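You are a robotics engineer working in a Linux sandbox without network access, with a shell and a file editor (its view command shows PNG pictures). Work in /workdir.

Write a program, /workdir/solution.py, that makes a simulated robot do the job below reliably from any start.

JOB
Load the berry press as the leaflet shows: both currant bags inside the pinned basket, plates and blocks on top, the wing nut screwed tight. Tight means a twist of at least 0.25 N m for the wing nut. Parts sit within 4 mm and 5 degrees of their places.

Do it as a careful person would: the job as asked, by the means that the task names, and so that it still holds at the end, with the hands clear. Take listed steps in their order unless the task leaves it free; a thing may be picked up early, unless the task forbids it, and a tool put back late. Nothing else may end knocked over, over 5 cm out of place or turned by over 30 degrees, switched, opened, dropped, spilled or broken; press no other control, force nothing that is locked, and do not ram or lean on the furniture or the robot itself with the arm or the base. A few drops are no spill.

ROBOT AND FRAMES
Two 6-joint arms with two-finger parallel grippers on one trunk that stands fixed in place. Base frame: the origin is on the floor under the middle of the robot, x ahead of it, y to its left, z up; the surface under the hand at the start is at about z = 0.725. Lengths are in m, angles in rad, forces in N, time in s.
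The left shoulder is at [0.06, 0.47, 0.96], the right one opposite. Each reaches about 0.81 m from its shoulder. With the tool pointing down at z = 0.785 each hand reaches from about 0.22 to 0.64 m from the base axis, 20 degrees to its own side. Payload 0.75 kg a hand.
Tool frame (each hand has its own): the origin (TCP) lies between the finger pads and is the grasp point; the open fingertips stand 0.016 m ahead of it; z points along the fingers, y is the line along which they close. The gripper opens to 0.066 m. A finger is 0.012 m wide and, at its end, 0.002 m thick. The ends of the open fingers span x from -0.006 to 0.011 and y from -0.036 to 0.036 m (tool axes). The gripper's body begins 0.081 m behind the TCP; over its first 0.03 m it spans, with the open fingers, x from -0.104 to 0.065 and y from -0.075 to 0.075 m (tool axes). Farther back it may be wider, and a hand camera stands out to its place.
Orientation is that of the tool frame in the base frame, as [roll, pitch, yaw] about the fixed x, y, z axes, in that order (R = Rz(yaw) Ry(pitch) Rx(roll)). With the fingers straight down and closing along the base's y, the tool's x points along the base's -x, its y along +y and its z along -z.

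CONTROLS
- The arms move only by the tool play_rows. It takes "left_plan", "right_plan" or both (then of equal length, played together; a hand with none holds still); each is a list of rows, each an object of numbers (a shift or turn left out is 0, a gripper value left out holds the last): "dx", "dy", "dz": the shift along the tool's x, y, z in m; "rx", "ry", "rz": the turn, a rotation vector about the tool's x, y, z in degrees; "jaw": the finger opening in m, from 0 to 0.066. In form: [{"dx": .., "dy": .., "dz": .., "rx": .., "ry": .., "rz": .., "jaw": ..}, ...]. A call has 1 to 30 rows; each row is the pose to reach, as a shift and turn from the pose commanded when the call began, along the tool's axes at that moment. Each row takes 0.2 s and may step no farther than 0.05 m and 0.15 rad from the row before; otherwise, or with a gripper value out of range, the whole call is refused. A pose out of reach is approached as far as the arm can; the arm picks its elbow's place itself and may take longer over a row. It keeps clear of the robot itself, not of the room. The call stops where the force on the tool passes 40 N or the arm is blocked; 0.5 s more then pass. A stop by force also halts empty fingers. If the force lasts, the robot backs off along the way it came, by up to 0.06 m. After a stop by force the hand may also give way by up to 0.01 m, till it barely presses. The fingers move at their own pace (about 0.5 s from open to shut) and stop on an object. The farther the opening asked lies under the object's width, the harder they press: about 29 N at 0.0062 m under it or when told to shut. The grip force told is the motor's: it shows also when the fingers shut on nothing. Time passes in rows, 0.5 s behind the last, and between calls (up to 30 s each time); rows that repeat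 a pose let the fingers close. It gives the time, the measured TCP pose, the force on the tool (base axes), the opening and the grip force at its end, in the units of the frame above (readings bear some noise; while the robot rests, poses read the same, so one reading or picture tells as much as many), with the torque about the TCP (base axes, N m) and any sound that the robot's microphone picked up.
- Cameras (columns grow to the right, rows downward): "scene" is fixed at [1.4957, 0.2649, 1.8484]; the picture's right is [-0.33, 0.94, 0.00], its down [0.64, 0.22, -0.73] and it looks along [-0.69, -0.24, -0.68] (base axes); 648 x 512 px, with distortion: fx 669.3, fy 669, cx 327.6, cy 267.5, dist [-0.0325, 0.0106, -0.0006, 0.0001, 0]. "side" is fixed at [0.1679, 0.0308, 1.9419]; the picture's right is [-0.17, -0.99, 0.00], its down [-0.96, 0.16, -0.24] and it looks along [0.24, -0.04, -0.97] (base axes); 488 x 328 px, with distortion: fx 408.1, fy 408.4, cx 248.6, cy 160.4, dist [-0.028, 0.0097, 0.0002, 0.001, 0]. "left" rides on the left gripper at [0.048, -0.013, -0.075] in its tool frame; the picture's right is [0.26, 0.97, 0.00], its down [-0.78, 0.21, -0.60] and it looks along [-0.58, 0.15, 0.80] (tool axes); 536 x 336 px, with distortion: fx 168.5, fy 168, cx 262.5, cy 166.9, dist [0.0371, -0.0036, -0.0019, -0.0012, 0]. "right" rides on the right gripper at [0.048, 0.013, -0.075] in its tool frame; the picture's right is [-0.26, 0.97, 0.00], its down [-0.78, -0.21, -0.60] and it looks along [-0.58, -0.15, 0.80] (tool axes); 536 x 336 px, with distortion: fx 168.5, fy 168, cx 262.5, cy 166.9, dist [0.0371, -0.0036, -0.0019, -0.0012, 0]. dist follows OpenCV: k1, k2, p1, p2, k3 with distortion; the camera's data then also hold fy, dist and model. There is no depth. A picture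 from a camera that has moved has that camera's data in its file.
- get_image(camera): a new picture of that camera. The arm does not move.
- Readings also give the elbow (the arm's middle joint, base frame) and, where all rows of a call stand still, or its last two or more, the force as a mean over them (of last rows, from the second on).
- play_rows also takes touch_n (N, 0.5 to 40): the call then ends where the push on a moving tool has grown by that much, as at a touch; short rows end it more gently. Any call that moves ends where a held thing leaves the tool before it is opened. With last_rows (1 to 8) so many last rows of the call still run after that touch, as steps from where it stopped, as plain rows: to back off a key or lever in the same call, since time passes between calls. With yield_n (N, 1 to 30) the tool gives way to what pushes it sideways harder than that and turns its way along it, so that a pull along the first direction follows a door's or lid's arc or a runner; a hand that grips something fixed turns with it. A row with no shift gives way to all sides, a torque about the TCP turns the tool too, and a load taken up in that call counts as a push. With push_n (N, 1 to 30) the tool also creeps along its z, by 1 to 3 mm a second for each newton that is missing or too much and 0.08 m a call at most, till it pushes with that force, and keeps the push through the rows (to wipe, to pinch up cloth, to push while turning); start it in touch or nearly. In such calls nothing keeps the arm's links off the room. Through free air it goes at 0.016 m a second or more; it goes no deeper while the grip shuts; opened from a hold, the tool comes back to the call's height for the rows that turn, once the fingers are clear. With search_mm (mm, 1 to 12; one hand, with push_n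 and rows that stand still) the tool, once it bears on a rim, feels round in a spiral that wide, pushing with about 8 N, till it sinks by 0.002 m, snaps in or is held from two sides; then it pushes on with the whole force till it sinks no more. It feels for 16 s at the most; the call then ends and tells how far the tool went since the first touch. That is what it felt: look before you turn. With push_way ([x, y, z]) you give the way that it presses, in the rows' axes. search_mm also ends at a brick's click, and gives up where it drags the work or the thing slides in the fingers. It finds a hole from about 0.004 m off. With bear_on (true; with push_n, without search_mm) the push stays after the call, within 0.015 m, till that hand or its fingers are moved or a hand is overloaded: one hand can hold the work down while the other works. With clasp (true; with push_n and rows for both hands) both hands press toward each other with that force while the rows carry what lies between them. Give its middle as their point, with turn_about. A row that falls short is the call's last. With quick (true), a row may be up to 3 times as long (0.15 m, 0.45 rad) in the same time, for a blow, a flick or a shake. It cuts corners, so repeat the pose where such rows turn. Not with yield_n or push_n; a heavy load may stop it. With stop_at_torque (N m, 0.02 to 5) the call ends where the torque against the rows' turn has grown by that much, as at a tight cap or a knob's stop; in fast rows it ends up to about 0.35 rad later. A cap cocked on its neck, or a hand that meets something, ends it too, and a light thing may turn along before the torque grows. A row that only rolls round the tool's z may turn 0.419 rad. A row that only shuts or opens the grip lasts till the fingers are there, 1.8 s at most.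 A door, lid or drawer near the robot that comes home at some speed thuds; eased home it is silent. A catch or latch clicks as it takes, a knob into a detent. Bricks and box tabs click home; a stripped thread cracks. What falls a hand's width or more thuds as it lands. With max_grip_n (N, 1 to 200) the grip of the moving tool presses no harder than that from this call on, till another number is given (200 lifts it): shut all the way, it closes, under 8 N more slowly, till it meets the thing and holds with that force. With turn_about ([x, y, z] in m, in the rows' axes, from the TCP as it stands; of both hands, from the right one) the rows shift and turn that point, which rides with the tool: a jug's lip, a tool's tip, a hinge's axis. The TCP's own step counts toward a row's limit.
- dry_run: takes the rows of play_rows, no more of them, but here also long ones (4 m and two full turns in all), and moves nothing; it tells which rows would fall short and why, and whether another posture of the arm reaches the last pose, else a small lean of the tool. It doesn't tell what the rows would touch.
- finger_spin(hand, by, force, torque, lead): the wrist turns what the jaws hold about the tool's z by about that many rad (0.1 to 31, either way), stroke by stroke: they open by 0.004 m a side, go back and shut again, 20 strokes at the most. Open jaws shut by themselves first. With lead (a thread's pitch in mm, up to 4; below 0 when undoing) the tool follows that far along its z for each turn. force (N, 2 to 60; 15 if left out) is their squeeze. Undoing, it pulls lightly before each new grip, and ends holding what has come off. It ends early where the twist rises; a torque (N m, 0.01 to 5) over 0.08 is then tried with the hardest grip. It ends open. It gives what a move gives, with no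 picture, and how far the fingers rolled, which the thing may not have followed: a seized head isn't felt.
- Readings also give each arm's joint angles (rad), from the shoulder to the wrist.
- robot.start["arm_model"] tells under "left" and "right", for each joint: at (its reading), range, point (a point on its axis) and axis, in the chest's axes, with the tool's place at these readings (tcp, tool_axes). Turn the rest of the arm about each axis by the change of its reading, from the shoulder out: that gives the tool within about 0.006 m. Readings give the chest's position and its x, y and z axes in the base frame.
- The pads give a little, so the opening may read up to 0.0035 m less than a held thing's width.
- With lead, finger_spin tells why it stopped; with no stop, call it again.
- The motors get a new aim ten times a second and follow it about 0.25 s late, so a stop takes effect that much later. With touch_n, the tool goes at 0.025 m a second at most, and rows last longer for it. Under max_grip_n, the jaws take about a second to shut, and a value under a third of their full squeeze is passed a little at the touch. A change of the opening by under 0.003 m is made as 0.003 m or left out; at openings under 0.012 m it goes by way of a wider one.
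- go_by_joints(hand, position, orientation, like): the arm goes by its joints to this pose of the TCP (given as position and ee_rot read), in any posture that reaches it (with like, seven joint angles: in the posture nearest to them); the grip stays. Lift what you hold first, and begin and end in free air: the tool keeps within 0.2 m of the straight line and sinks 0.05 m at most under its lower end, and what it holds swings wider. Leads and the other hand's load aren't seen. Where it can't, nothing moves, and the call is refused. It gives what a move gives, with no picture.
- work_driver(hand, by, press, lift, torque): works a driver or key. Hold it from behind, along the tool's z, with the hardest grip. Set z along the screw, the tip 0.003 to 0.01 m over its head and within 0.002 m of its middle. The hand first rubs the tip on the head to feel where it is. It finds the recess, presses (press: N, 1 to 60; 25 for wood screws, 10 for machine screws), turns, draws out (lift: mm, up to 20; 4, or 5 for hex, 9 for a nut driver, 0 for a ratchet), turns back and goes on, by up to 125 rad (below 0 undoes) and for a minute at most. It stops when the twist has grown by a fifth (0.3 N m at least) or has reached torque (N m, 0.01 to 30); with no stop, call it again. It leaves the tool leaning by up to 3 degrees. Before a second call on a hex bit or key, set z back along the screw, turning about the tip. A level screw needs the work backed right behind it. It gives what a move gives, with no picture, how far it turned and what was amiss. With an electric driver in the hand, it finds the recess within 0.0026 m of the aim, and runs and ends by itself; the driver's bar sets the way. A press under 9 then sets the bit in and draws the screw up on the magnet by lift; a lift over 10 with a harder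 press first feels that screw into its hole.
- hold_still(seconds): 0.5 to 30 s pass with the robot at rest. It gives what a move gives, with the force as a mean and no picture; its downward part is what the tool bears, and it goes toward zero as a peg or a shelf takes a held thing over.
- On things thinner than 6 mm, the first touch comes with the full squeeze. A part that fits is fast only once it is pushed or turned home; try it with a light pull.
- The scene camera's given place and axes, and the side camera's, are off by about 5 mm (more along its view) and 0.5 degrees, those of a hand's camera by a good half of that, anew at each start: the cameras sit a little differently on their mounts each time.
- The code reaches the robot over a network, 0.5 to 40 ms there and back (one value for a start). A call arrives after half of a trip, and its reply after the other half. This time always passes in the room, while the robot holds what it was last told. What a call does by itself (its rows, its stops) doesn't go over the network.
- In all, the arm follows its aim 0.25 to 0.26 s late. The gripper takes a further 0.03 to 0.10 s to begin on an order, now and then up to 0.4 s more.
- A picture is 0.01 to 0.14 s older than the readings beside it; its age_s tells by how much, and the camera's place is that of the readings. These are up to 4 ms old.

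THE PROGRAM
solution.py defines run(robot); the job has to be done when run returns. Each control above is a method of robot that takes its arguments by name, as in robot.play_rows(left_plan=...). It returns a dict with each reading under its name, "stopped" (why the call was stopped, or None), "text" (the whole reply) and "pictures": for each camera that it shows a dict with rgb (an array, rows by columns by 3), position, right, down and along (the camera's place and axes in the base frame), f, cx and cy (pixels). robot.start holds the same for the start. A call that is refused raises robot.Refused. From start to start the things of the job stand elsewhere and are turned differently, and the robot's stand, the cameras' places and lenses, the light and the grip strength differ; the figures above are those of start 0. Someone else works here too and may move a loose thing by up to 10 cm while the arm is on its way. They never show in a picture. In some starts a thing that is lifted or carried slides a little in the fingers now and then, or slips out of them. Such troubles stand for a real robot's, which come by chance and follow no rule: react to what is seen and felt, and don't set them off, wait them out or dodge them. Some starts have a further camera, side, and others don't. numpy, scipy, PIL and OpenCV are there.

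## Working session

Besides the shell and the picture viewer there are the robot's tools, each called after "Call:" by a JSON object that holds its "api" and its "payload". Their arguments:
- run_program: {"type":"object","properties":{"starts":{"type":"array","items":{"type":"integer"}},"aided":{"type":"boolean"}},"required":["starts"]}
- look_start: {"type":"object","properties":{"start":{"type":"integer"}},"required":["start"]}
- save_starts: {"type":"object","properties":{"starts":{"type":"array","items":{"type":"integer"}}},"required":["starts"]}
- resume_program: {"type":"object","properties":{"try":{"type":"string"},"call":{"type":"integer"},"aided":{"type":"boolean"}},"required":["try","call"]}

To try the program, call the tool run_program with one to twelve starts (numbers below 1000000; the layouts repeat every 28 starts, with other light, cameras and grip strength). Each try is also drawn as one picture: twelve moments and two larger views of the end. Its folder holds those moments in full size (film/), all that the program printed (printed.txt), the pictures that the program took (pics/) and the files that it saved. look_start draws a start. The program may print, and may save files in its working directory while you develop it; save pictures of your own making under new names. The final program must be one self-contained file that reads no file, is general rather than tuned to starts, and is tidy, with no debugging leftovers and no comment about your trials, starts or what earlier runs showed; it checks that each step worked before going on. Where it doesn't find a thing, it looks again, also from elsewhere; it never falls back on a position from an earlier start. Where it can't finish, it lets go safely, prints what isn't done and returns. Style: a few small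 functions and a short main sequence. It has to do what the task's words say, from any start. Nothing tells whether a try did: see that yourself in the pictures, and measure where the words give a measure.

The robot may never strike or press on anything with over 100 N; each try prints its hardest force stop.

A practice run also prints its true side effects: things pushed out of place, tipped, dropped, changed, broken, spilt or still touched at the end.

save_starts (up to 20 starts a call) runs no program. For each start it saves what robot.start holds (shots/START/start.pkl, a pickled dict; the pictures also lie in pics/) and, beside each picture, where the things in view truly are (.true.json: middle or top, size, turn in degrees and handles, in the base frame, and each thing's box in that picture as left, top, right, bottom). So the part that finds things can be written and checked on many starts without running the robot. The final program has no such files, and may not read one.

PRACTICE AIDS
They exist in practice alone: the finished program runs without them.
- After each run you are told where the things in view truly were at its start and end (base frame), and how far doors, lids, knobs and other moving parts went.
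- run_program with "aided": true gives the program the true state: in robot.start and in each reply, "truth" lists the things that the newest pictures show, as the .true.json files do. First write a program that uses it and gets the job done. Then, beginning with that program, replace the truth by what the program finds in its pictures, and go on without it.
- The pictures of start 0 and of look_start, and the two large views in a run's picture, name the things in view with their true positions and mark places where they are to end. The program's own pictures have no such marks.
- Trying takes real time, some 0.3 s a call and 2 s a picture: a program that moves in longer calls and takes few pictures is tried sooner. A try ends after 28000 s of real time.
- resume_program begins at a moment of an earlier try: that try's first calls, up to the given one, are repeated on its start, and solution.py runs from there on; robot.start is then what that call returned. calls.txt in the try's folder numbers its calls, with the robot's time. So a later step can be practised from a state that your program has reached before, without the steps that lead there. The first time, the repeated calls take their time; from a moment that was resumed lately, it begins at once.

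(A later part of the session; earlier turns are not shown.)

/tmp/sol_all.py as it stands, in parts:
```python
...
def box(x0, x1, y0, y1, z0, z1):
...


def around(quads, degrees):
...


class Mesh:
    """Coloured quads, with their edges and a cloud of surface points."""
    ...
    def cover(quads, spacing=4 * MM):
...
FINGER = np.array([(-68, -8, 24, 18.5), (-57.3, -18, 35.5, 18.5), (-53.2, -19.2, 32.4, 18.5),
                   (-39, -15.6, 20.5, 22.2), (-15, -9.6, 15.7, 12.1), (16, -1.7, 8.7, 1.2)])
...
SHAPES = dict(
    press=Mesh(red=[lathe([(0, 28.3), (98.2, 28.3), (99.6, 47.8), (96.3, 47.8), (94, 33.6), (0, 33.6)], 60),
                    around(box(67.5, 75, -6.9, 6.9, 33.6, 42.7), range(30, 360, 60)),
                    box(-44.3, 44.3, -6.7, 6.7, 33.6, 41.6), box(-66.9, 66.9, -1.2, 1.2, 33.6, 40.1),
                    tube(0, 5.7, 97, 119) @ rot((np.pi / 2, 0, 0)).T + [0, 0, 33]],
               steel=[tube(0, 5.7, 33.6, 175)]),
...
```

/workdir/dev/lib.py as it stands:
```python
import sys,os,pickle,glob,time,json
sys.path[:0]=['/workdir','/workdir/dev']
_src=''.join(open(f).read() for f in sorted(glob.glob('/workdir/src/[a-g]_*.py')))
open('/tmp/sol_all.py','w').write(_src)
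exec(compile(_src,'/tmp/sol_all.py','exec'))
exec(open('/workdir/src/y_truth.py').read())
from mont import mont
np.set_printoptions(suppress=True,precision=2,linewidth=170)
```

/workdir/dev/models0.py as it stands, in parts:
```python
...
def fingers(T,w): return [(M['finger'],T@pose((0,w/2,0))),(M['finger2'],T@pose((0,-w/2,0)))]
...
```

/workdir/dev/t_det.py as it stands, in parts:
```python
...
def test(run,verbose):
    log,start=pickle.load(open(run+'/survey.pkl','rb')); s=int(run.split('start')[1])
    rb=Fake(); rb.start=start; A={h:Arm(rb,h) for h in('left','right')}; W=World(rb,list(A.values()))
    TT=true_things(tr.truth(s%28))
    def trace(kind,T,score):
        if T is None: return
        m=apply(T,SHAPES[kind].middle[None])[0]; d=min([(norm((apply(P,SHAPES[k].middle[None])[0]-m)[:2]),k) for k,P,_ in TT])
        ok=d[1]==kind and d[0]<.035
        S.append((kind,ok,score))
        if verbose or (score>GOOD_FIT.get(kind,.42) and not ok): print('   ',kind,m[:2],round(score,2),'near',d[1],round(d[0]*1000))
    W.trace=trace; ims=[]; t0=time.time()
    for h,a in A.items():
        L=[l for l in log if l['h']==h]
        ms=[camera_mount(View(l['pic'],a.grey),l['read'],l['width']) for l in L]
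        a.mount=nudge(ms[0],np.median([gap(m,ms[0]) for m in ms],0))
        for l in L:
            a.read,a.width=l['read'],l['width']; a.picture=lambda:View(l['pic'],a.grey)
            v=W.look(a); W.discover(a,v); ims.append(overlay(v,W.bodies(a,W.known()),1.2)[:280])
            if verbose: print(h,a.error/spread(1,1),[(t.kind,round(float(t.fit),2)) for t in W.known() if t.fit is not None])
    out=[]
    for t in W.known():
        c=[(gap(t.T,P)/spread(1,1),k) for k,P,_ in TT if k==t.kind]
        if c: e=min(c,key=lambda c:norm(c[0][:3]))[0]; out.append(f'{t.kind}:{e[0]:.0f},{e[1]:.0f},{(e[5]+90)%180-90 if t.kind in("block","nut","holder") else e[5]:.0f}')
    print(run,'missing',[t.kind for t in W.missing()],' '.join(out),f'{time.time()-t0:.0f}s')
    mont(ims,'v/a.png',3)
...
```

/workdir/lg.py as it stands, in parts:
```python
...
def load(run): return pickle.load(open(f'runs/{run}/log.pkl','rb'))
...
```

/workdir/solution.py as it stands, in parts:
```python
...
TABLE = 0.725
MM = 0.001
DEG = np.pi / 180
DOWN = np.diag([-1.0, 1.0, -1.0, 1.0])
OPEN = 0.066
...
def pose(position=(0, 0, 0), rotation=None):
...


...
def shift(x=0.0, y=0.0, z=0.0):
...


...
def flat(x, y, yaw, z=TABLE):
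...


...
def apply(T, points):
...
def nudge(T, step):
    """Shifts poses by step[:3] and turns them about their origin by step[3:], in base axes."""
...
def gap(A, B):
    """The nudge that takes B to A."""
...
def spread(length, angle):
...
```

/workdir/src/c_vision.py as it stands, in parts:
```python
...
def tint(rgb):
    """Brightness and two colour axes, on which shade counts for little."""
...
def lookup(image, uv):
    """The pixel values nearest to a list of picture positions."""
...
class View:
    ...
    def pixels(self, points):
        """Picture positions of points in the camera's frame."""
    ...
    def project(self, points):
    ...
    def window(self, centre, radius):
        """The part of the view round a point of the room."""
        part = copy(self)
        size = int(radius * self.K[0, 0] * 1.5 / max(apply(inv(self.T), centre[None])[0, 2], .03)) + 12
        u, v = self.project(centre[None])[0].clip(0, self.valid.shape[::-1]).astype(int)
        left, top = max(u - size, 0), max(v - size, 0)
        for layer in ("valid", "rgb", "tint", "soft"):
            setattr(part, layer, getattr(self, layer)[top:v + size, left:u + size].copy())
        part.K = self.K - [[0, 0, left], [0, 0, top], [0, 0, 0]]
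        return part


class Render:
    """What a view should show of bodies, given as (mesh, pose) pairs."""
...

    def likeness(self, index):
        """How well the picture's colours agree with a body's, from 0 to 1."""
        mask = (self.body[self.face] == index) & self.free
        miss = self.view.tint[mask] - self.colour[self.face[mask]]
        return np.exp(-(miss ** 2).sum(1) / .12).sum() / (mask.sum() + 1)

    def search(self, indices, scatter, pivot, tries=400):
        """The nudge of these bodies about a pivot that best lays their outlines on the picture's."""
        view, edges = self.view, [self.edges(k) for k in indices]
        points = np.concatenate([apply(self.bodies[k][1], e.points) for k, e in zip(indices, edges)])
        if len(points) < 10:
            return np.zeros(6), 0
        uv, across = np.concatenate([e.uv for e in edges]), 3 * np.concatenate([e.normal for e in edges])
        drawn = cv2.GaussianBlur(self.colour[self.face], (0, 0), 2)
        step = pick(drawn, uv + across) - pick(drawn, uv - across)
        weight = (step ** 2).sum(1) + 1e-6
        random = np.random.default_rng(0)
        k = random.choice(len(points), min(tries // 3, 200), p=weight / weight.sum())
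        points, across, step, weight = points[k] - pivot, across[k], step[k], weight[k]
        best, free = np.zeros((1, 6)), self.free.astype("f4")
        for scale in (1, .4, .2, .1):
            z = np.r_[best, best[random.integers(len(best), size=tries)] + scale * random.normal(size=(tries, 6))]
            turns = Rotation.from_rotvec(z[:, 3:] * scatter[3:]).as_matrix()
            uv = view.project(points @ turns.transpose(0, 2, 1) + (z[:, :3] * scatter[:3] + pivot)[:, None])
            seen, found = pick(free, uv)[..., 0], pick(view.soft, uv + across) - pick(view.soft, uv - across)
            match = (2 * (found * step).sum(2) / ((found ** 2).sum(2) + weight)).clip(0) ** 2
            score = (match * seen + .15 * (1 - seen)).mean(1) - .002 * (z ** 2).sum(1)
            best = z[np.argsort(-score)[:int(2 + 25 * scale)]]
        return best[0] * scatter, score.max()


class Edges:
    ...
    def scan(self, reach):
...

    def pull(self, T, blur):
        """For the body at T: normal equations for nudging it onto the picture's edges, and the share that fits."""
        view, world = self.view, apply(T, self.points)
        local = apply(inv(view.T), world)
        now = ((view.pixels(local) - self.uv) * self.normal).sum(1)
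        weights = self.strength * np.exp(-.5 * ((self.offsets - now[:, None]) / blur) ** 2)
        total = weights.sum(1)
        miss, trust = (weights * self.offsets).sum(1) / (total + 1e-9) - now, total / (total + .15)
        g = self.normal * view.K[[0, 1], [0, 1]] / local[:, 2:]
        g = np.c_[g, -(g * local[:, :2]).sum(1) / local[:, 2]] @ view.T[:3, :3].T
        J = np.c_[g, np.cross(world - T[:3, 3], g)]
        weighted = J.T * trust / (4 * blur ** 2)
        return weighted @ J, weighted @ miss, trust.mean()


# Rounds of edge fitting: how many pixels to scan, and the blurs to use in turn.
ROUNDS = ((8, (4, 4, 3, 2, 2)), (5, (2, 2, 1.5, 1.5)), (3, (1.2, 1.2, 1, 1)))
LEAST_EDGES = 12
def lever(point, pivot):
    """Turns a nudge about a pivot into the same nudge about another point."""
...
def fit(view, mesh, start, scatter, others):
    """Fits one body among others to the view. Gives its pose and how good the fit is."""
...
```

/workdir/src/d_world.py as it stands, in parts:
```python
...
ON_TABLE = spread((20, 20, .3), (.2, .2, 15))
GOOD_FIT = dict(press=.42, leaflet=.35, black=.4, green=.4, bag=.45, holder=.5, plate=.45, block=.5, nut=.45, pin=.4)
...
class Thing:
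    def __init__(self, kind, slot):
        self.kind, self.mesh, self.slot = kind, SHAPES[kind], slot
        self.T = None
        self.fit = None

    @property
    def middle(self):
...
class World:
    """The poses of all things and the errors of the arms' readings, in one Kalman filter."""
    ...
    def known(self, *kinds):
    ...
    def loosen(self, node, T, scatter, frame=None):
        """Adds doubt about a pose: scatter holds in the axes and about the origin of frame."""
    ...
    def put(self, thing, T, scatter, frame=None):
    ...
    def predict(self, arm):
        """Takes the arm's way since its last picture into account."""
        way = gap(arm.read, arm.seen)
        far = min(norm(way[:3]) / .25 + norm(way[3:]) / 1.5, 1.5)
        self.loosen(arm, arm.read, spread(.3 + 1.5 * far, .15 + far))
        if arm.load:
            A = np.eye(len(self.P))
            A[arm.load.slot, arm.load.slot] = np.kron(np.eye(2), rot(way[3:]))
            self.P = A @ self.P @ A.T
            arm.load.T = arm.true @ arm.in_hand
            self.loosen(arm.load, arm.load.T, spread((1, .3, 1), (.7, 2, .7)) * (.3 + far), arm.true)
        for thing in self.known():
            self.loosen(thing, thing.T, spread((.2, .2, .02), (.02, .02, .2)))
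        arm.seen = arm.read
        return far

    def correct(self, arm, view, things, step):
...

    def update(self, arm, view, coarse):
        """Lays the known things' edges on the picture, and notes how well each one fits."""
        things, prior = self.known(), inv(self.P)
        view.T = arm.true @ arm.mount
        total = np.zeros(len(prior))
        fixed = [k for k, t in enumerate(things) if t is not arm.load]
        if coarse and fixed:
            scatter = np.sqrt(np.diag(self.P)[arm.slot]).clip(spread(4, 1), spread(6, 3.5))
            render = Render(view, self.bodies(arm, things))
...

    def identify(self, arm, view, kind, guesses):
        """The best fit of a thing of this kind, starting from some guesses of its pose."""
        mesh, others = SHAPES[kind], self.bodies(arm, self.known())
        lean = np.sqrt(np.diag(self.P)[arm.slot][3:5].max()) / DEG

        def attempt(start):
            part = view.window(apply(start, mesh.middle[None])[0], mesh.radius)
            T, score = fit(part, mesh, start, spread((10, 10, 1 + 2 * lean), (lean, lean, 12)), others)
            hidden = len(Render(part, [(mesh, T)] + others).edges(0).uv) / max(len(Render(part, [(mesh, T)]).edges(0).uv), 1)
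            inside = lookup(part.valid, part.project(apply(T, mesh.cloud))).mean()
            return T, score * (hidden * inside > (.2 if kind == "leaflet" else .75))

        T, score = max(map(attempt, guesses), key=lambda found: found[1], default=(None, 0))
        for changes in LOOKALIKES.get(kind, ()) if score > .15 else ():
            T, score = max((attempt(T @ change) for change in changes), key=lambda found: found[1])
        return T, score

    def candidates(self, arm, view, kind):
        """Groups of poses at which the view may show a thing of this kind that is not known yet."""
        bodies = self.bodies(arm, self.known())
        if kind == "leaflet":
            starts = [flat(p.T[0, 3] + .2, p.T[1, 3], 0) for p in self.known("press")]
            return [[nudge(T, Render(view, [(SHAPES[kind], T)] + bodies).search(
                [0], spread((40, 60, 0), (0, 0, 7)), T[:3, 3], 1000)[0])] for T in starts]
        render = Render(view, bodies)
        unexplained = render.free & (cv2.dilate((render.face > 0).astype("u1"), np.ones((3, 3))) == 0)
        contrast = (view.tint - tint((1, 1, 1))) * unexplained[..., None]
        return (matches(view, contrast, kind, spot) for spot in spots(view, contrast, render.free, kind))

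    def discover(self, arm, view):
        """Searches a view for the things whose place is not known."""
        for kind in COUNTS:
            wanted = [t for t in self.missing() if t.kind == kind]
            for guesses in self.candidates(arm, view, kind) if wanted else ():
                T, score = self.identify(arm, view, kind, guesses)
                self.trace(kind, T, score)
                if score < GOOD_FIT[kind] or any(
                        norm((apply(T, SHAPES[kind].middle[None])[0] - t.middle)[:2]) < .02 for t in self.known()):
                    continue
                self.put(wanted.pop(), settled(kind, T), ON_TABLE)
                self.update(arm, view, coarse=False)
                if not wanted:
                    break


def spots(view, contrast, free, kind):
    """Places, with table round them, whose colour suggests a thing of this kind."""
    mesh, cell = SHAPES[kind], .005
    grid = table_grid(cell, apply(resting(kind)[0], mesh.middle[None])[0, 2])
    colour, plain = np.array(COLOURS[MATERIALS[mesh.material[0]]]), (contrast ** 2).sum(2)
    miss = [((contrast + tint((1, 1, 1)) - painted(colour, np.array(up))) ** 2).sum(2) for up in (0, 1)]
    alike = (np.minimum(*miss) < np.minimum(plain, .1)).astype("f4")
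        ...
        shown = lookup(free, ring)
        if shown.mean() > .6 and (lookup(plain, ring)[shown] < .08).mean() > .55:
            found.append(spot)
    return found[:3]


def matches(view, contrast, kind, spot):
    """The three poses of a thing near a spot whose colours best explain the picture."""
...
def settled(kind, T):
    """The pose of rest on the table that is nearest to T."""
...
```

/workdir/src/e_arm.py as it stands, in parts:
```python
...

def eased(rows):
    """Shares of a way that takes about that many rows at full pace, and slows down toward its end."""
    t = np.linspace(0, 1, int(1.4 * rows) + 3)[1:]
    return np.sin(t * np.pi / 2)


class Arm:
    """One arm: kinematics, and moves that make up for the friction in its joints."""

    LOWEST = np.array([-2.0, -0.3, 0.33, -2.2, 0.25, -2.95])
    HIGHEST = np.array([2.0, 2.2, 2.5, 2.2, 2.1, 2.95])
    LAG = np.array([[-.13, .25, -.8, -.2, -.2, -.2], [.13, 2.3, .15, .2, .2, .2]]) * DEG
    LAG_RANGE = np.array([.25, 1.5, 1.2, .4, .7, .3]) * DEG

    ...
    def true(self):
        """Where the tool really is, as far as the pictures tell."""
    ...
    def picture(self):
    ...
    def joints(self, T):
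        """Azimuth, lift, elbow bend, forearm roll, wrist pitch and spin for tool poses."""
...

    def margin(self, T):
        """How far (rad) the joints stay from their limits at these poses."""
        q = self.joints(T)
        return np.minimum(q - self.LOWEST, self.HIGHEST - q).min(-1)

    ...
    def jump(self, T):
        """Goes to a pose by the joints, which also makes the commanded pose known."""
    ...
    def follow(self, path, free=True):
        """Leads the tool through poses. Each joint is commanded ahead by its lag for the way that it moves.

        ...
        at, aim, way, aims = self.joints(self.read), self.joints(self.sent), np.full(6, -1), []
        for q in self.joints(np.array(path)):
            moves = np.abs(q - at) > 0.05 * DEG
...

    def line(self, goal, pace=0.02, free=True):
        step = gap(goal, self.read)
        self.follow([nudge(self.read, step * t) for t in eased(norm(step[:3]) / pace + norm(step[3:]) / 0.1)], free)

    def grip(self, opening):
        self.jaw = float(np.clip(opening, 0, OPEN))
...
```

View /workdir/v/a.png

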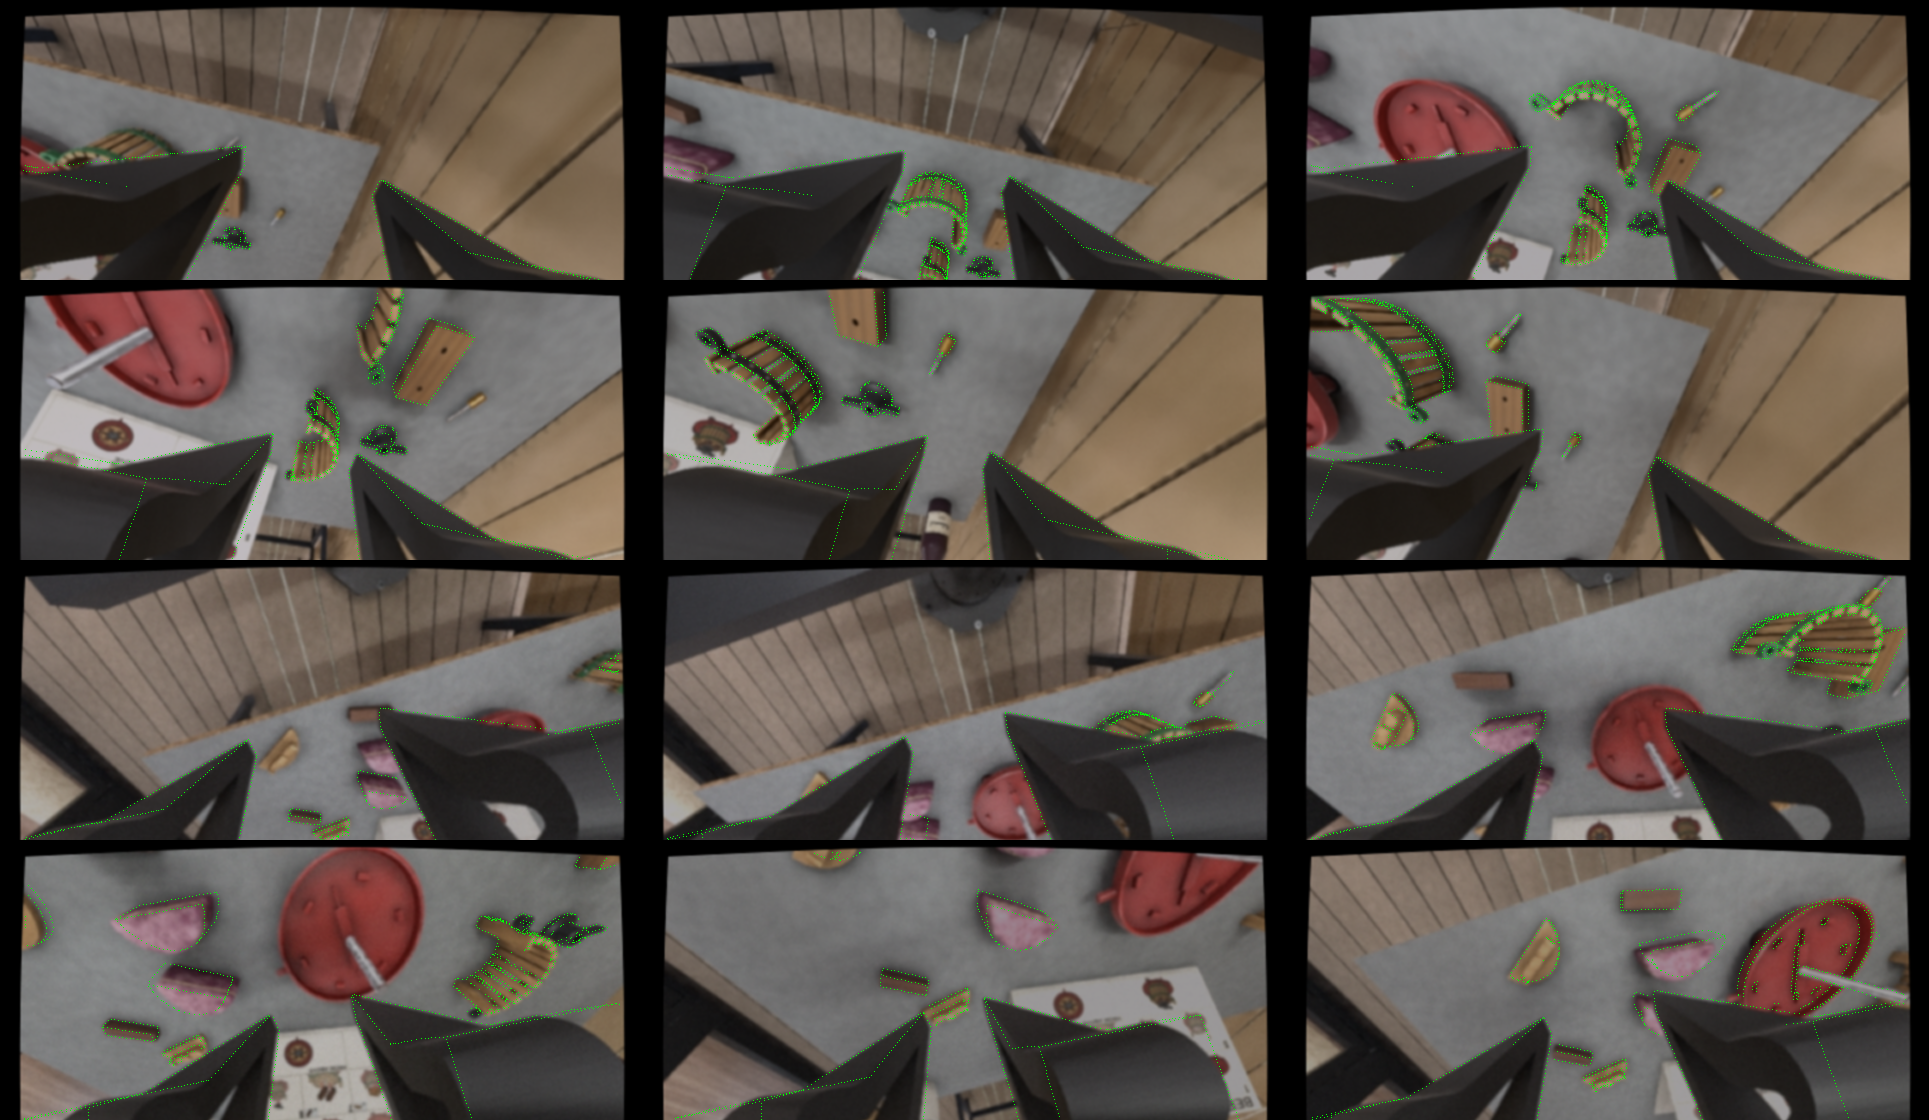

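```bash
cd /workdir; python3 - <<'E'
s=open('src/c_vision.py').read()
a=s.index("    def pull("); b=s.index("# Rounds of edge fitting")
s=s[:a]+'''    def pull(self, T, blur):
        """For the body at T: normal equations for nudging it onto the picture's edges, and the share that fits."""
        view, world = self.view, apply(T, self.points)
        local = apply(inv(view.T), world)
        now = ((view.pixels(local) - self.uv) * self.normal).sum(1)
        weights = self.strength * np.exp(-.5 * ((self.offsets - now[:, None]) / blur) ** 2)
        total = weights.sum(1)
        miss, trust = (weights * self.offsets).sum(1) / (total + 1e-9) - now, total / (total + .15)
        g = self.normal * view.K[[0, 1], [0, 1]] / local[:, 2:]
        g = np.c_[g, -(g * local[:, :2]).sum(1) / local[:, 2]] @ view.T[:3, :3].T
        J = np.c_[g, np.cross(world - T[:3, 3], g)]
        # Errors along one outline are alike, so many points tell little more than some dozens.
        weighted = J.T * trust / (blur ** 2 * (3 + trust.sum() / 25))
        return weighted @ J, weighted @ miss, trust.mean()


'''+s[b:]
open('src/c_vision.py','w').write(s)

s=open('src/d_world.py').read()
a=s.index("    def update("); b=s.index("    def identify")
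s=s[:a]+'''    def update(self, arm, view, coarse=False):
        """Lays the known things' edges on the picture, and notes how well each one fits."""
        things, prior = self.known(), inv(self.P)
        view.T = arm.true @ arm.mount
        total = np.zeros(len(prior))
        if coarse:
            render, doubt = Render(view, self.bodies(arm, things)), np.sqrt(np.diag(self.P))
            fixed = [k for k, t in enumerate(things) if t is not arm.load]
            total[arm.slot] = -render.search(fixed, doubt[arm.slot].clip(spread(3, .7), 1), arm.true[:3, 3], 700)
            if arm.load:
                step = render.search([things.index(arm.load)], spread(2, 3), arm.true[:3, 3])
                total[arm.load.slot] = lever(arm.load.T[:3, 3], arm.true[:3, 3]) @ step
            self.correct(arm, view, things, total)
        for reach, blurs in ROUNDS:
            render = Render(view, self.bodies(arm, things))
            edges = {t: render.edges(k) for k, t in enumerate(things)}
            edges = {t: e.scan(reach) for t, e in edges.items() if len(e.uv) >= LEAST_EDGES}
            for blur in blurs:
                H, b, shares = prior.copy(), -prior @ total, {}
                for thing, edge in edges.items():
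                    A = np.zeros((6, len(b)))
                    A[:, thing.slot] = np.eye(6)
                    if thing is not arm.load:
                        A[:, arm.slot] = -lever(thing.T[:3, 3], arm.true[:3, 3])
                    part, pull, shares[thing] = edge.pull(thing.T, blur)
                    H += A.T @ part @ A
                    b += A.T @ pull
                step = np.linalg.solve(H, b)
                total += step
                self.correct(arm, view, things, step)
        self.P = inv(H)
        for k, thing in enumerate(things):
            thing.fit = shares[thing] * render.likeness(k) ** .5 if thing in shares else None
            thing.clear = thing in shares and render.shown(k) > .7 and near(view, thing.middle)

    def look(self, arm):
        """Takes a picture, brings everything up to date with it, and looks anew for what does not fit."""
        view = arm.picture()
        self.update(arm, view, coarse=self.predict(arm) > .25)
        for thing in self.known():
            if thing.clear and thing.loose and thing is not arm.load and thing.fit < .85 * GOOD_FIT[thing.kind]:
                self.recheck(arm, view, thing)
        self.discover(arm, view)
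        return view

    def recheck(self, arm, view, thing):
        """Fits a thing anew near its place. Where that fails, its place is unknown again."""
        before, spot, thing.T = thing.T, thing.middle, None
        guesses = [before] + matches(view, self.unexplained(arm, view)[0], thing.kind, spot)
        T, score = self.identify(arm, view, thing.kind, guesses)
        if score > GOOD_FIT[thing.kind]:
            self.put(thing, settled(thing.kind, T), ON_TABLE)
            self.update(arm, view)
        elif thing.fit > .5 * GOOD_FIT[thing.kind]:
            thing.T = before

'''+s[b:]
a=s.index("        def attempt(start):"); b=s.index("        T, score = max(map(attempt")
s=s[:a]+'''        def attempt(start):
            part = view.window(apply(start, mesh.middle[None])[0], mesh.radius)
            T, score = fit(part, mesh, start, spread((10, 10, 1 + 2 * lean), (lean, lean, 12)), others)
            return T, score * (Render(part, [(mesh, T)] + others).shown(0) > (.15 if kind == "leaflet" else .7))

'''+s[b:]
a=s.index("    def candidates"); b=s.index("    def discover")
s=s[:a]+'''    def unexplained(self, arm, view):
        """The tint, against the table's, of what no known thing covers; and what the fingers leave free."""
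        render = Render(view, self.bodies(arm, self.known()))
        mask = render.free & (cv2.dilate((render.face > 0).astype("u1"), np.ones((3, 3))) == 0)
        return (view.tint - tint((1, 1, 1))) * mask[..., None], render.free

    def candidates(self, arm, view, kind):
        """Groups of poses at which the view may show a thing of this kind that is not known yet."""
        if kind == "leaflet":
            bodies = self.bodies(arm, self.known())
            behind = [flat(p.T[0, 3] + .2, p.T[1, 3], 0) for p in self.known("press")]
            return [[nudge(T, Render(view, [(SHAPES[kind], T)] + bodies).search(
                [0], spread((40, 60, 0), (0, 0, 7)), T[:3, 3], 1000))] for T in behind if near(view, T[:3, 3])]
        contrast, free = self.unexplained(arm, view)
        return (matches(view, contrast, kind, spot) for spot in spots(view, contrast, free, kind))

'''+s[b:]
s=s.replace("self.update(arm, view, coarse=False)\n                if not","self.update(arm, view)\n                if not")
s=s.replace("        if shown.mean() > .6 and (lookup(plain, ring)[shown] < .08).mean() > .55:","        if near(view, spot) and shown.mean() > .6 and (lookup(plain, ring)[shown] < .1).mean() > (.5 * (kind != \"press\")):")
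s=s.replace("def spots(",'''def near(view, point):
    """Whether the view looks down on a point steeply enough to tell what lies there."""
    way = point - view.T[:3, 3]
    return norm(way[:2]) < -way[2]


def spots(''')
s=s.replace("        self.fit = None\n","        self.fit, self.clear = None, False\n        self.loose = kind != \"leaflet\"\n")
s=s.replace("self.loosen(thing, thing.T, spread((.2, .2, .02), (.02, .02, .2)))","self.loosen(thing, thing.T, spread((.3, .3, .03), (.03, .03, .3)))")
open('src/d_world.py','w').write(s)

s=open('src/c_vision.py').read()
s=s.replace("            return np.zeros(6), 0\n","            return np.zeros(6)\n").replace("        return best[0] * scatter, score.max()","        return best[0] * scatter")
s=s.replace("""        view, edges = self.view, [self.edges(k) for k in indices]
        points = np.concatenate([apply(self.bodies[k][1], e.points) for k, e in zip(indices, edges)])
        if len(points) < 10:
            return np.zeros(6)
""","""        view, edges = self.view, [self.edges(k) for k in indices]
        if sum(len(e.uv) for e in edges) < LEAST_EDGES:
            return np.zeros(6)
        points = np.concatenate([apply(self.bodies[k][1], e.points) for k, e in zip(indices, edges)])
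""")
s=s.replace("    def likeness(",'''    def shown(self, index):
        """The share of a body that lies in the picture and is not hidden by others."""
        mesh, T = self.bodies[index]
        uv = self.view.project(apply(T, mesh.cloud[::3]))
        return (lookup(self.free, uv) & np.isin(self.body[lookup(self.face, uv)], (-1, index))).mean()

    def likeness(''')
s=s.replace("""            setattr(part, layer, getattr(self, layer)[top:v + size, left:u + size].copy())
""","""            setattr(part, layer, getattr(self, layer)[top:v + size, left:u + size].copy())
        part.valid[[0, -1]] = part.valid[:, [0, -1]] = False
""")
open('src/c_vision.py','w').write(s)

s=open('src/e_arm.py').read()
a=s.index("def eased"); b=s.index("class Arm")
s=s[:a]+'''def eased(rows):
    """Shares of a way that takes about that many rows at full pace, and begins and ends gently."""
    t = np.linspace(0, 1, int(1.5 * rows) + 3)[1:]
    return np.sin(t * np.pi / 2) ** 2


def straight(start, end, pace=0.03):
    step = gap(end, start)
    return [nudge(start, step * t) for t in eased(max(norm(step[:3]) / pace, norm(step[3:]) / 0.1))]


'''+s[b:]
a=s.index("    def line("); b=s.index("    def grip")
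s=s[:a]+'''    def line(self, goal, pace=0.02, free=True):
        self.follow(straight(self.true, goal, pace), free)

'''+s[b:]
s=s.replace("for q in self.joints(np.array(path)):","for q in self.joints(self.within_reach(self.as_read(np.array(path)))):")
s=s.replace('''    def margin(self, T):
        """How far (rad) the joints stay from their limits at these poses."""
        q = self.joints(T)
''','''    def as_read(self, T):
        return nudge(T, -self.error)

    def within_reach(self, T):
        """Draws poses in toward the shoulder where the elbow would be nearly straight."""
        wrist = T[..., :3, 3] - self.hand * T[..., :3, 2] - self.shoulder
        longest = (self.upper + self.fore) * np.cos(self.LOWEST[2] / 2)
        share = np.sqrt(longest ** 2 - wrist[..., 2:] ** 2) / norm(wrist[..., :2], axis=-1, keepdims=True)
        T = T.copy()
        T[..., :2, 3] -= wrist[..., :2] * (1 - share).clip(0)
        return T

    def margin(self, T):
        """How far (rad) the joints stay from their limits with the tool at these true poses."""
        q = self.joints(self.as_read(T))
''')
open('src/e_arm.py','w').write(s)
E
cat > src/f_plan.py <<'E'


# ---------------------------------------------------------------- planning

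# Boxes round the hand in the tool frame: hand camera, rail, camera bracket, wrist.
HAND = MM * np.array([[(30, -27, -92), (68, 27, -58)], [(-38, -76, -116), (38, 76, -68)],
                      [(-116, -24, -142), (-30, 24, -88)], [(-42, -38, -240), (42, 38, -110)]])
HAND_CORNERS = np.concatenate([box(*limits.T.ravel())[-2:].reshape(-1, 3) for limits in HAND])
PLATFORM = Mesh.cover(box(100, 180, -600, 600, 780, 835) * MM, 12 * MM)
WALL_Y = 0.67
PAD = np.array([3.4, 0, 11]) * MM


def fingertips(opening):
    return np.array([(x * MM, y * opening / 2, .016) for x in (-1.7, 8.7) for y in (-1, 1)])


def outside(points, low, high):
    return np.maximum(low - points, points - high).max(-1)


def finger_room(points, opening):
    """The least distance of points, given in the tool frame, from the fingers."""
    x, y, z = points[points[:, 2] > -.08].T
    back, front, thick = [np.interp(z, FINGER[:, 0] * MM, column * MM) for column in FINGER.T[1:]]
    y = np.abs(y) - opening / 2
    return np.max([back - x, x - front, -y, y - thick, z - .016], axis=0).min(initial=1)


def body_room(tool, points):
    """The least distance of the hand's body from points, given in the tool frame, and from table and wall."""
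    corners = apply(tool, HAND_CORNERS)
    points = points[points[:, 2] < -.03]
    return min(corners[:, 2].min() - TABLE, WALL_Y - corners[:, 1].max(),
               *[outside(points, low, high).min(initial=1) for low, high in HAND])


def obstacles(world, without=(), around=None):
    points = np.concatenate([PLATFORM] + [apply(t.T, t.mesh.cloud) for t in world.known() if t not in without])
    return points if around is None else points[norm(points[:, :2] - around[:2], axis=1) < .28]


def lowest(arm, tool):
    points = [HAND_CORNERS, fingertips(OPEN)] + ([apply(arm.in_hand, arm.load.mesh.cloud)] if arm.load else [])
    return apply(tool, np.concatenate(points))[:, 2].min()


def room(arm, tool, points):
    """The least distance of the hand, and of what it holds, from points."""
    local = apply(inv(tool), points[norm(points[:, :2] - tool[:2, 3], axis=1) < .28])
    least = min(finger_room(local, arm.jaw), finger_room(local, arm.width), body_room(tool, local))
    if arm.load:
        cloud = arm.load.mesh.cloud
        least = min(least, outside(apply(inv(arm.in_hand), local), cloud.min(0), cloud.max(0)).min(initial=1))
    return least


def route(world, arm, goal):
    """Tool poses that lead to the goal: straight up as far as need be, across, and straight down."""
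    start, points = arm.true, obstacles(world, [arm.load])
    for height in (0, .06, .125, .16, .2, .24):
        def raised(T):
            return arm.within_reach(shift(z=max(TABLE + height - lowest(arm, T), 0)) @ T)

        first, last = raised(start), raised(goal)
        a, b = arm.joints(arm.as_read(np.array([first, last])))
        rows = max(np.abs(b - a).max() / .11, norm((last - first)[:3, 3]) / .035)
        across = [raised(nudge(arm.tool(a + (b - a) * t), arm.error)) for t in eased(rows)]
        if height == .24 or all(room(arm, T, points) > .018 for T in [first] + across[::-2]):
            return straight(start, first)[height == 0 or None:] + across + straight(last, goal)[height == 0 or None:]


def travel(world, arm, goal):
    for other in world.arms:
        if other is not arm and norm((other.true - home(other))[:3, 3]) > .05:
            other.follow(route(world, other, home(other)))
    arm.follow(route(world, arm, goal))


def home(arm):
    return shift(.28, .44 * arm.side, TABLE + .3) @ DOWN


def strain(arm, tools):
    """A cost for the arm's posture at tool poses; infinite out of reach."""
    margin = arm.margin(tools)
    return np.where(margin > .03, (1 - margin / .3).clip(0) ** 2, np.inf)


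def vantage(world, arm, point, distance, yaw=0.0):
    """A tool pose from which the camera looks down on a point, turned by about yaw; with its cost."""
    angles = DEG * np.array([(a, b, c) for a in range(-90, 91, 30) for b in range(-40, 21, 10) for c in (-30, -15, 0, 15, 30)])
    tools = np.tile(np.eye(4), (len(angles), 1, 1))
    tools[:, :3, :3] = Rotation.from_euler("ZYX", angles + [yaw, 0, 0]).as_matrix()
    tools = pose(point) @ tools @ DOWN @ shift(x=-.02, z=-distance)
    costs = strain(arm, tools) + (angles ** 2 * [.3, 3, 3]).sum(1)
    points = obstacles(world, [arm.load], point)
    for k in np.argsort(costs)[:40]:
        if costs[k] < np.inf and room(arm, tools[k], points) > .025:
            return tools[k], costs[k]
    return None, np.inf


def view_of(world, point, distance, yaw=0.0, arms=None):
    """Takes the best placed arm to where it sees a point, and looks."""
    options = [(*vantage(world, arm, point, distance, yaw), arm) for arm in arms or world.arms]
    tool, _, arm = min(options, key=lambda option: option[1])
    if tool is not None:
        arm.jaw = OPEN
        travel(world, arm, tool)
        return world.look(arm)
E
cat > src/t_survey.py <<'E'
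import pickle
def run(robot):
    log=[]
    A={h:Arm(robot,h) for h in('left','right')}; W=World(robot,list(A.values()))
    for h,a in A.items(): a.jump(home(a))
    for h,a in A.items():
        for x,y in [(.47,0),(.27,.12),(.27,.40),(.47,.36),(.67,.40),(.66,.14)]:
            T,c=vantage(W,a,np.array([x,y*a.side,TABLE]),.31); travel(W,a,T)
            o=robot.get_image(camera=h); log.append(dict(h=h,pic=o['pictures'][h],read=a.read,width=a.width,truth=o['truth']))
    pickle.dump((log,{k:v for k,v in robot.start.items() if k!='pictures'}),open('survey.pkl','wb'))
E
sed -i 's/v=W.look(a); W.discover(a,v);/v=W.look(a);/' dev/t_det.py
cat src/[a-f]_*.py src/t_survey.py > solution.py; time python3 -c "import solution"
```

```text
real	0m1.477s
user	0m1.271s
sys	0m0.137s
```

Call:
{"api": "run_program", "payload": {"starts": [0,7,15,17,21,26], "aided": true}}

```text
start 0: the program ran to its end; ended at 49 s after 27 calls; force stops 0; side effects: none; picture: runs/014_start0/film.png
truly, at the start (base frame, m): berry press middle [0.55, -0.1, 0.812], turned -90.0 degrees; black-banded basket half middle [0.61, 0.106, 0.775], turned -90.0 degrees; green-banded basket half middle [0.483, 0.11, 0.775], turned 81.0 degrees; currant bag middle [0.652, -0.367, 0.761], turned -13.0 degrees; pressing plate middle [0.753, -0.478, 0.742], turned -63.0 degrees; pressing block middle [0.442, -0.258, 0.737], turned -126.0 degrees; locking pin middle [0.384, 0.198, 0.733], turned 11.0 degrees; currant bag middle [0.384, -0.152, 0.761], turned 90.0 degrees; pressing plate middle [0.547, -0.343, 0.742], turned -97.0 degrees; pressing block middle [0.403, -0.335, 0.737], turned -89.0 degrees; locking pin middle [0.596, 0.251, 0.733], turned 90.0 degrees; wing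 nut middle [0.472, 0.419, 0.745], turned -24.0 degrees; pin holder middle [0.49, 0.285, 0.742], turned 0.0 degrees
truly, at the end (base frame, m): berry press middle [0.55, -0.1, 0.812], turned -90.0 degrees; black-banded basket half middle [0.61, 0.106, 0.775], turned -90.0 degrees; green-banded basket half middle [0.483, 0.11, 0.775], turned 81.0 degrees; currant bag middle [0.652, -0.367, 0.761], turned -13.0 degrees; pressing plate middle [0.753, -0.478, 0.742], turned -63.0 degrees; pressing block middle [0.442, -0.258, 0.737], turned -126.0 degrees; locking pin middle [0.384, 0.198, 0.733], turned 11.0 degrees; currant bag middle [0.384, -0.152, 0.761], turned 90.0 degrees; pressing plate middle [0.547, -0.343, 0.742], turned -97.0 degrees; pressing block middle [0.403, -0.335, 0.737], turned -89.0 degrees; locking pin middle [0.596, 0.251, 0.733], turned 90.0 degrees; wing nut middle [0.472, 0.419, 0.745], turned -24.0 degrees; leaflet middle [0.827, -0.004, 0.858], turned -87.0 degrees; pin holder middle [0.49, 0.285, 0.742], turned 0.0 degrees

start 7: the program ran to its end; ended at 49 s after 27 calls; force stops 0; side effects: none; picture: runs/014_start7/film.png
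truly, at the start (base frame, m): berry press middle [0.459, -0.028, 0.812], turned -6.0 degrees; black-banded basket half middle [0.25, -0.001, 0.775], turned 103.0 degrees; green-banded basket half middle [0.302, 0.183, 0.775], turned -29.0 degrees; currant bag middle [0.545, -0.298, 0.761], turned -76.0 degrees; pressing plate middle [0.509, -0.423, 0.742], turned 36.0 degrees; pressing block middle [0.328, -0.223, 0.737], turned -40.0 degrees; locking pin middle [0.438, 0.324, 0.733], turned 11.0 degrees; currant bag middle [0.424, -0.279, 0.761], turned 67.0 degrees; pressing plate middle [0.221, -0.207, 0.742], turned 86.0 degrees; pressing block middle [0.33, -0.343, 0.737], turned 161.0 degrees; locking pin middle [0.578, 0.315, 0.733], turned -149.0 degrees; wing nut middle [0.47, 0.19, 0.745], turned -52.0 degrees; leaflet middle [0.738, -0.073, 0.858], turned -91.0 degrees; pin holder middle [0.34, 0.335, 0.742], turned 0.0 degrees
truly, at the end (base frame, m): berry press middle [0.459, -0.028, 0.812], turned -6.0 degrees; black-banded basket half middle [0.25, -0.001, 0.775], turned 103.0 degrees; green-banded basket half middle [0.302, 0.183, 0.775], turned -29.0 degrees; currant bag middle [0.545, -0.298, 0.761], turned -76.0 degrees; pressing plate middle [0.509, -0.423, 0.742], turned 36.0 degrees; pressing block middle [0.328, -0.223, 0.737], turned -40.0 degrees; locking pin middle [0.438, 0.324, 0.733], turned 11.0 degrees; currant bag middle [0.424, -0.279, 0.761], turned 67.0 degrees; pressing plate middle [0.221, -0.207, 0.742], turned 86.0 degrees; pressing block middle [0.33, -0.343, 0.737], turned 161.0 degrees; locking pin middle [0.578, 0.315, 0.733], turned -149.0 degrees; wing nut middle [0.47, 0.19, 0.745], turned -52.0 degrees; leaflet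 middle [0.738, -0.073, 0.858], turned -91.0 degrees; pin holder middle [0.34, 0.335, 0.742], turned 0.0 degrees

start 15: the program ran to its end; ended at 49 s after 27 calls; force stops 0; side effects: none; picture: runs/014_start15/film.png
truly, at the start (base frame, m): berry press middle [0.58, -0.087, 0.812], turned 10.0 degrees; black-banded basket half middle [0.683, 0.161, 0.775], turned -5.0 degrees; green-banded basket half middle [0.476, 0.146, 0.775], turned 60.0 degrees; currant bag middle [0.593, -0.318, 0.761], turned -121.0 degrees; pressing plate middle [0.447, -0.489, 0.742], turned -57.0 degrees; pressing block middle [0.414, -0.308, 0.737], turned -14.0 degrees; locking pin middle [0.588, 0.387, 0.733], turned -111.0 degrees; currant bag middle [0.5, -0.293, 0.761], turned -96.0 degrees; pressing plate middle [0.726, -0.448, 0.742], turned -80.0 degrees; pressing block middle [0.638, -0.502, 0.737], turned 145.0 degrees; locking pin middle [0.434, 0.28, 0.733], turned 49.0 degrees; wing nut middle [0.682, 0.289, 0.745], turned -90.0 degrees; pin holder middle [0.54, 0.285, 0.742], turned 0.0 degrees
truly, at the end (base frame, m): berry press middle [0.58, -0.087, 0.812], turned 10.0 degrees; black-banded basket half middle [0.683, 0.161, 0.775], turned -5.0 degrees; green-banded basket half middle [0.476, 0.146, 0.775], turned 60.0 degrees; currant bag middle [0.593, -0.318, 0.761], turned -121.0 degrees; pressing plate middle [0.447, -0.489, 0.742], turned -57.0 degrees; pressing block middle [0.414, -0.308, 0.737], turned -14.0 degrees; locking pin middle [0.588, 0.387, 0.733], turned -111.0 degrees; currant bag middle [0.5, -0.293, 0.761], turned -96.0 degrees; pressing plate middle [0.726, -0.448, 0.742], turned -80.0 degrees; pressing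 block middle [0.638, -0.502, 0.737], turned 145.0 degrees; locking pin middle [0.434, 0.28, 0.733], turned 49.0 degrees; wing nut middle [0.682, 0.289, 0.745], turned -90.0 degrees; leaflet middle [0.87, -0.133, 0.858], turned -103.0 degrees; pin holder middle [0.54, 0.285, 0.742], turned 0.0 degrees

start 17: the program ran to its end; ended at 50 s after 27 calls; force stops 0; side effects: none; picture: runs/014_start17/film.png
truly, at the start (base frame, m): berry press middle [0.4, -0.1, 0.812], turned -90.0 degrees; black-banded basket half middle [0.426, 0.116, 0.775], turned -135.0 degrees; green-banded basket half middle [0.509, 0.375, 0.775], turned -89.0 degrees; currant bag middle [0.272, -0.329, 0.761], turned 39.0 degrees; pressing plate middle [0.563, -0.438, 0.742], turned -141.0 degrees; pressing block middle [0.225, -0.109, 0.737], turned -35.0 degrees; locking pin middle [0.252, 0.264, 0.733], turned -38.0 degrees; currant bag middle [0.453, -0.3, 0.761], turned -167.0 degrees; pressing plate middle [0.371, -0.474, 0.742], turned -150.0 degrees; pressing block middle [0.235, -0.488, 0.737], turned 43.0 degrees; locking pin middle [0.4, 0.368, 0.733], turned 168.0 degrees; wing nut middle [0.652, 0.211, 0.745], turned 96.0 degrees; leaflet middle [0.686, -0.103, 0.858], turned -92.0 degrees; pin holder middle [0.34, 0.285, 0.742], turned 0.0 degrees
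truly, at the end (base frame, m): berry press middle [0.4, -0.1, 0.812], turned -90.0 degrees; black-banded basket half middle [0.426, 0.116, 0.775], turned -135.0 degrees; green-banded basket half middle [0.509, 0.375, 0.775], turned -89.0 degrees; currant bag middle [0.272, -0.329, 0.761], turned 39.0 degrees; pressing plate middle [0.563, -0.438, 0.742], turned -141.0 degrees; pressing block middle [0.225, -0.109, 0.737], turned -35.0 degrees; locking pin middle [0.252, 0.264, 0.733], turned -38.0 degrees; currant bag middle [0.453, -0.3, 0.761], turned -167.0 degrees; pressing plate middle [0.371, -0.474, 0.742], turned -150.0 degrees; pressing block middle [0.235, -0.488, 0.737], turned 43.0 degrees; locking pin middle [0.4, 0.368, 0.733], turned 168.0 degrees; wing nut middle [0.652, 0.211, 0.745], turned 96.0 degrees; leaflet middle [0.686, -0.103, 0.858], turned -92.0 degrees; pin holder middle [0.34, 0.285, 0.742], turned 0.0 degrees

start 21: the program ran to its end; ended at 49 s after 27 calls; force stops 0; side effects: none; picture: runs/014_start21/film.png
truly, at the start (base frame, m): berry press middle [0.397, -0.037, 0.812], turned -88.0 degrees; black-banded basket half middle [0.25, 0.188, 0.775], turned 82.0 degrees; green-banded basket half middle [0.436, 0.196, 0.775], turned -9.0 degrees; currant bag middle [0.548, -0.389, 0.761], turned -88.0 degrees; pressing plate middle [0.377, -0.217, 0.742], turned -52.0 degrees; pressing block middle [0.251, -0.197, 0.737], turned 145.0 degrees; locking pin middle [0.359, 0.119, 0.733], turned -90.0 degrees; currant bag middle [0.353, -0.343, 0.761], turned -159.0 degrees; pressing plate middle [0.29, -0.469, 0.742], turned 75.0 degrees; pressing block middle [0.444, -0.366, 0.737], turned -180.0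 degrees; locking pin middle [0.317, 0.316, 0.754], turned -155.0 degrees; wing nut middle [0.493, 0.332, 0.745], turned -118.0 degrees; leaflet middle [0.679, -0.08, 0.858], turned -80.0 degrees; pin holder middle [0.278, 0.356, 0.742], turned -23.0 degrees
truly, at the end (base frame, m): berry press middle [0.397, -0.037, 0.812], turned -88.0 degrees; black-banded basket half middle [0.25, 0.188, 0.775], turned 82.0 degrees; green-banded basket half middle [0.436, 0.196, 0.775], turned -9.0 degrees; currant bag middle [0.548, -0.389, 0.761], turned -88.0 degrees; pressing plate middle [0.377, -0.217, 0.742], turned -52.0 degrees; pressing block middle [0.251, -0.197, 0.737], turned 145.0 degrees; locking pin middle [0.359, 0.119, 0.733], turned -90.0 degrees; currant bag middle [0.353, -0.343, 0.761], turned -159.0 degrees; pressing plate middle [0.29, -0.469, 0.742], turned 75.0 degrees; pressing block middle [0.444, -0.366, 0.737], turned -180.0 degrees; locking pin middle [0.317, 0.316, 0.754], turned -155.0 degrees; wing nut middle [0.493, 0.332, 0.745], turned -118.0 degrees; leaflet middle [0.679, -0.08, 0.858], turned -80.0 degrees; pin holder middle [0.278, 0.356, 0.742], turned -23.0 degrees

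start 26: the program ran to its end; ended at 49 s after 27 calls; force stops 0; side effects: none; picture: runs/014_start26/film.png
truly, at the start (base frame, m): berry press middle [0.49, -0.057, 0.812], turned -98.0 degrees; black-banded basket half middle [0.482, 0.159, 0.775], turned 158.0 degrees; green-banded basket half middle [0.309, 0.189, 0.775], turned -90.0 degrees; currant bag middle [0.664, -0.138, 0.761], turned -95.0 degrees; pressing plate middle [0.511, -0.282, 0.742], turned 64.0 degrees; pressing block middle [0.529, -0.411, 0.737], turned -63.0 degrees; locking pin middle [0.333, 0.319, 0.733], turned 84.0 degrees; currant bag middle [0.356, -0.336, 0.761], turned -104.0 degrees; pressing plate middle [0.673, -0.41, 0.742], turned 156.0 degrees; pressing block middle [0.311, -0.164, 0.737], turned 103.0 degrees; locking pin middle [0.319, 0.361, 0.733], turned -169.0 degrees; wing nut middle [0.636, 0.424, 0.745], turned 175.0 degrees; pin holder middle [0.44, 0.335, 0.742], turned 0.0 degrees
truly, at the end (base frame, m): berry press middle [0.49, -0.057, 0.812], turned -98.0 degrees; black-banded basket half middle [0.482, 0.159, 0.775], turned 158.0 degrees; green-banded basket half middle [0.309, 0.189, 0.775], turned -90.0 degrees; currant bag middle [0.664, -0.138, 0.761], turned -95.0 degrees; pressing plate middle [0.511, -0.282, 0.742], turned 64.0 degrees; pressing block middle [0.529, -0.411, 0.737], turned -63.0 degrees; locking pin middle [0.333, 0.319, 0.733], turned 84.0 degrees; currant bag middle [0.356, -0.336, 0.761], turned -104.0 degrees; pressing plate middle [0.673, -0.41, 0.742], turned 156.0 degrees; pressing block middle [0.311, -0.164, 0.737], turned 103.0 degrees; locking pin middle [0.319, 0.361, 0.733],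 turned -169.0 degrees; wing nut middle [0.636, 0.424, 0.745], turned 175.0 degrees; pin holder middle [0.44, 0.335, 0.742], turned 0.0 degrees; leaflet middle [0.835, -0.028, 0.858], turned -92.0 degrees
```

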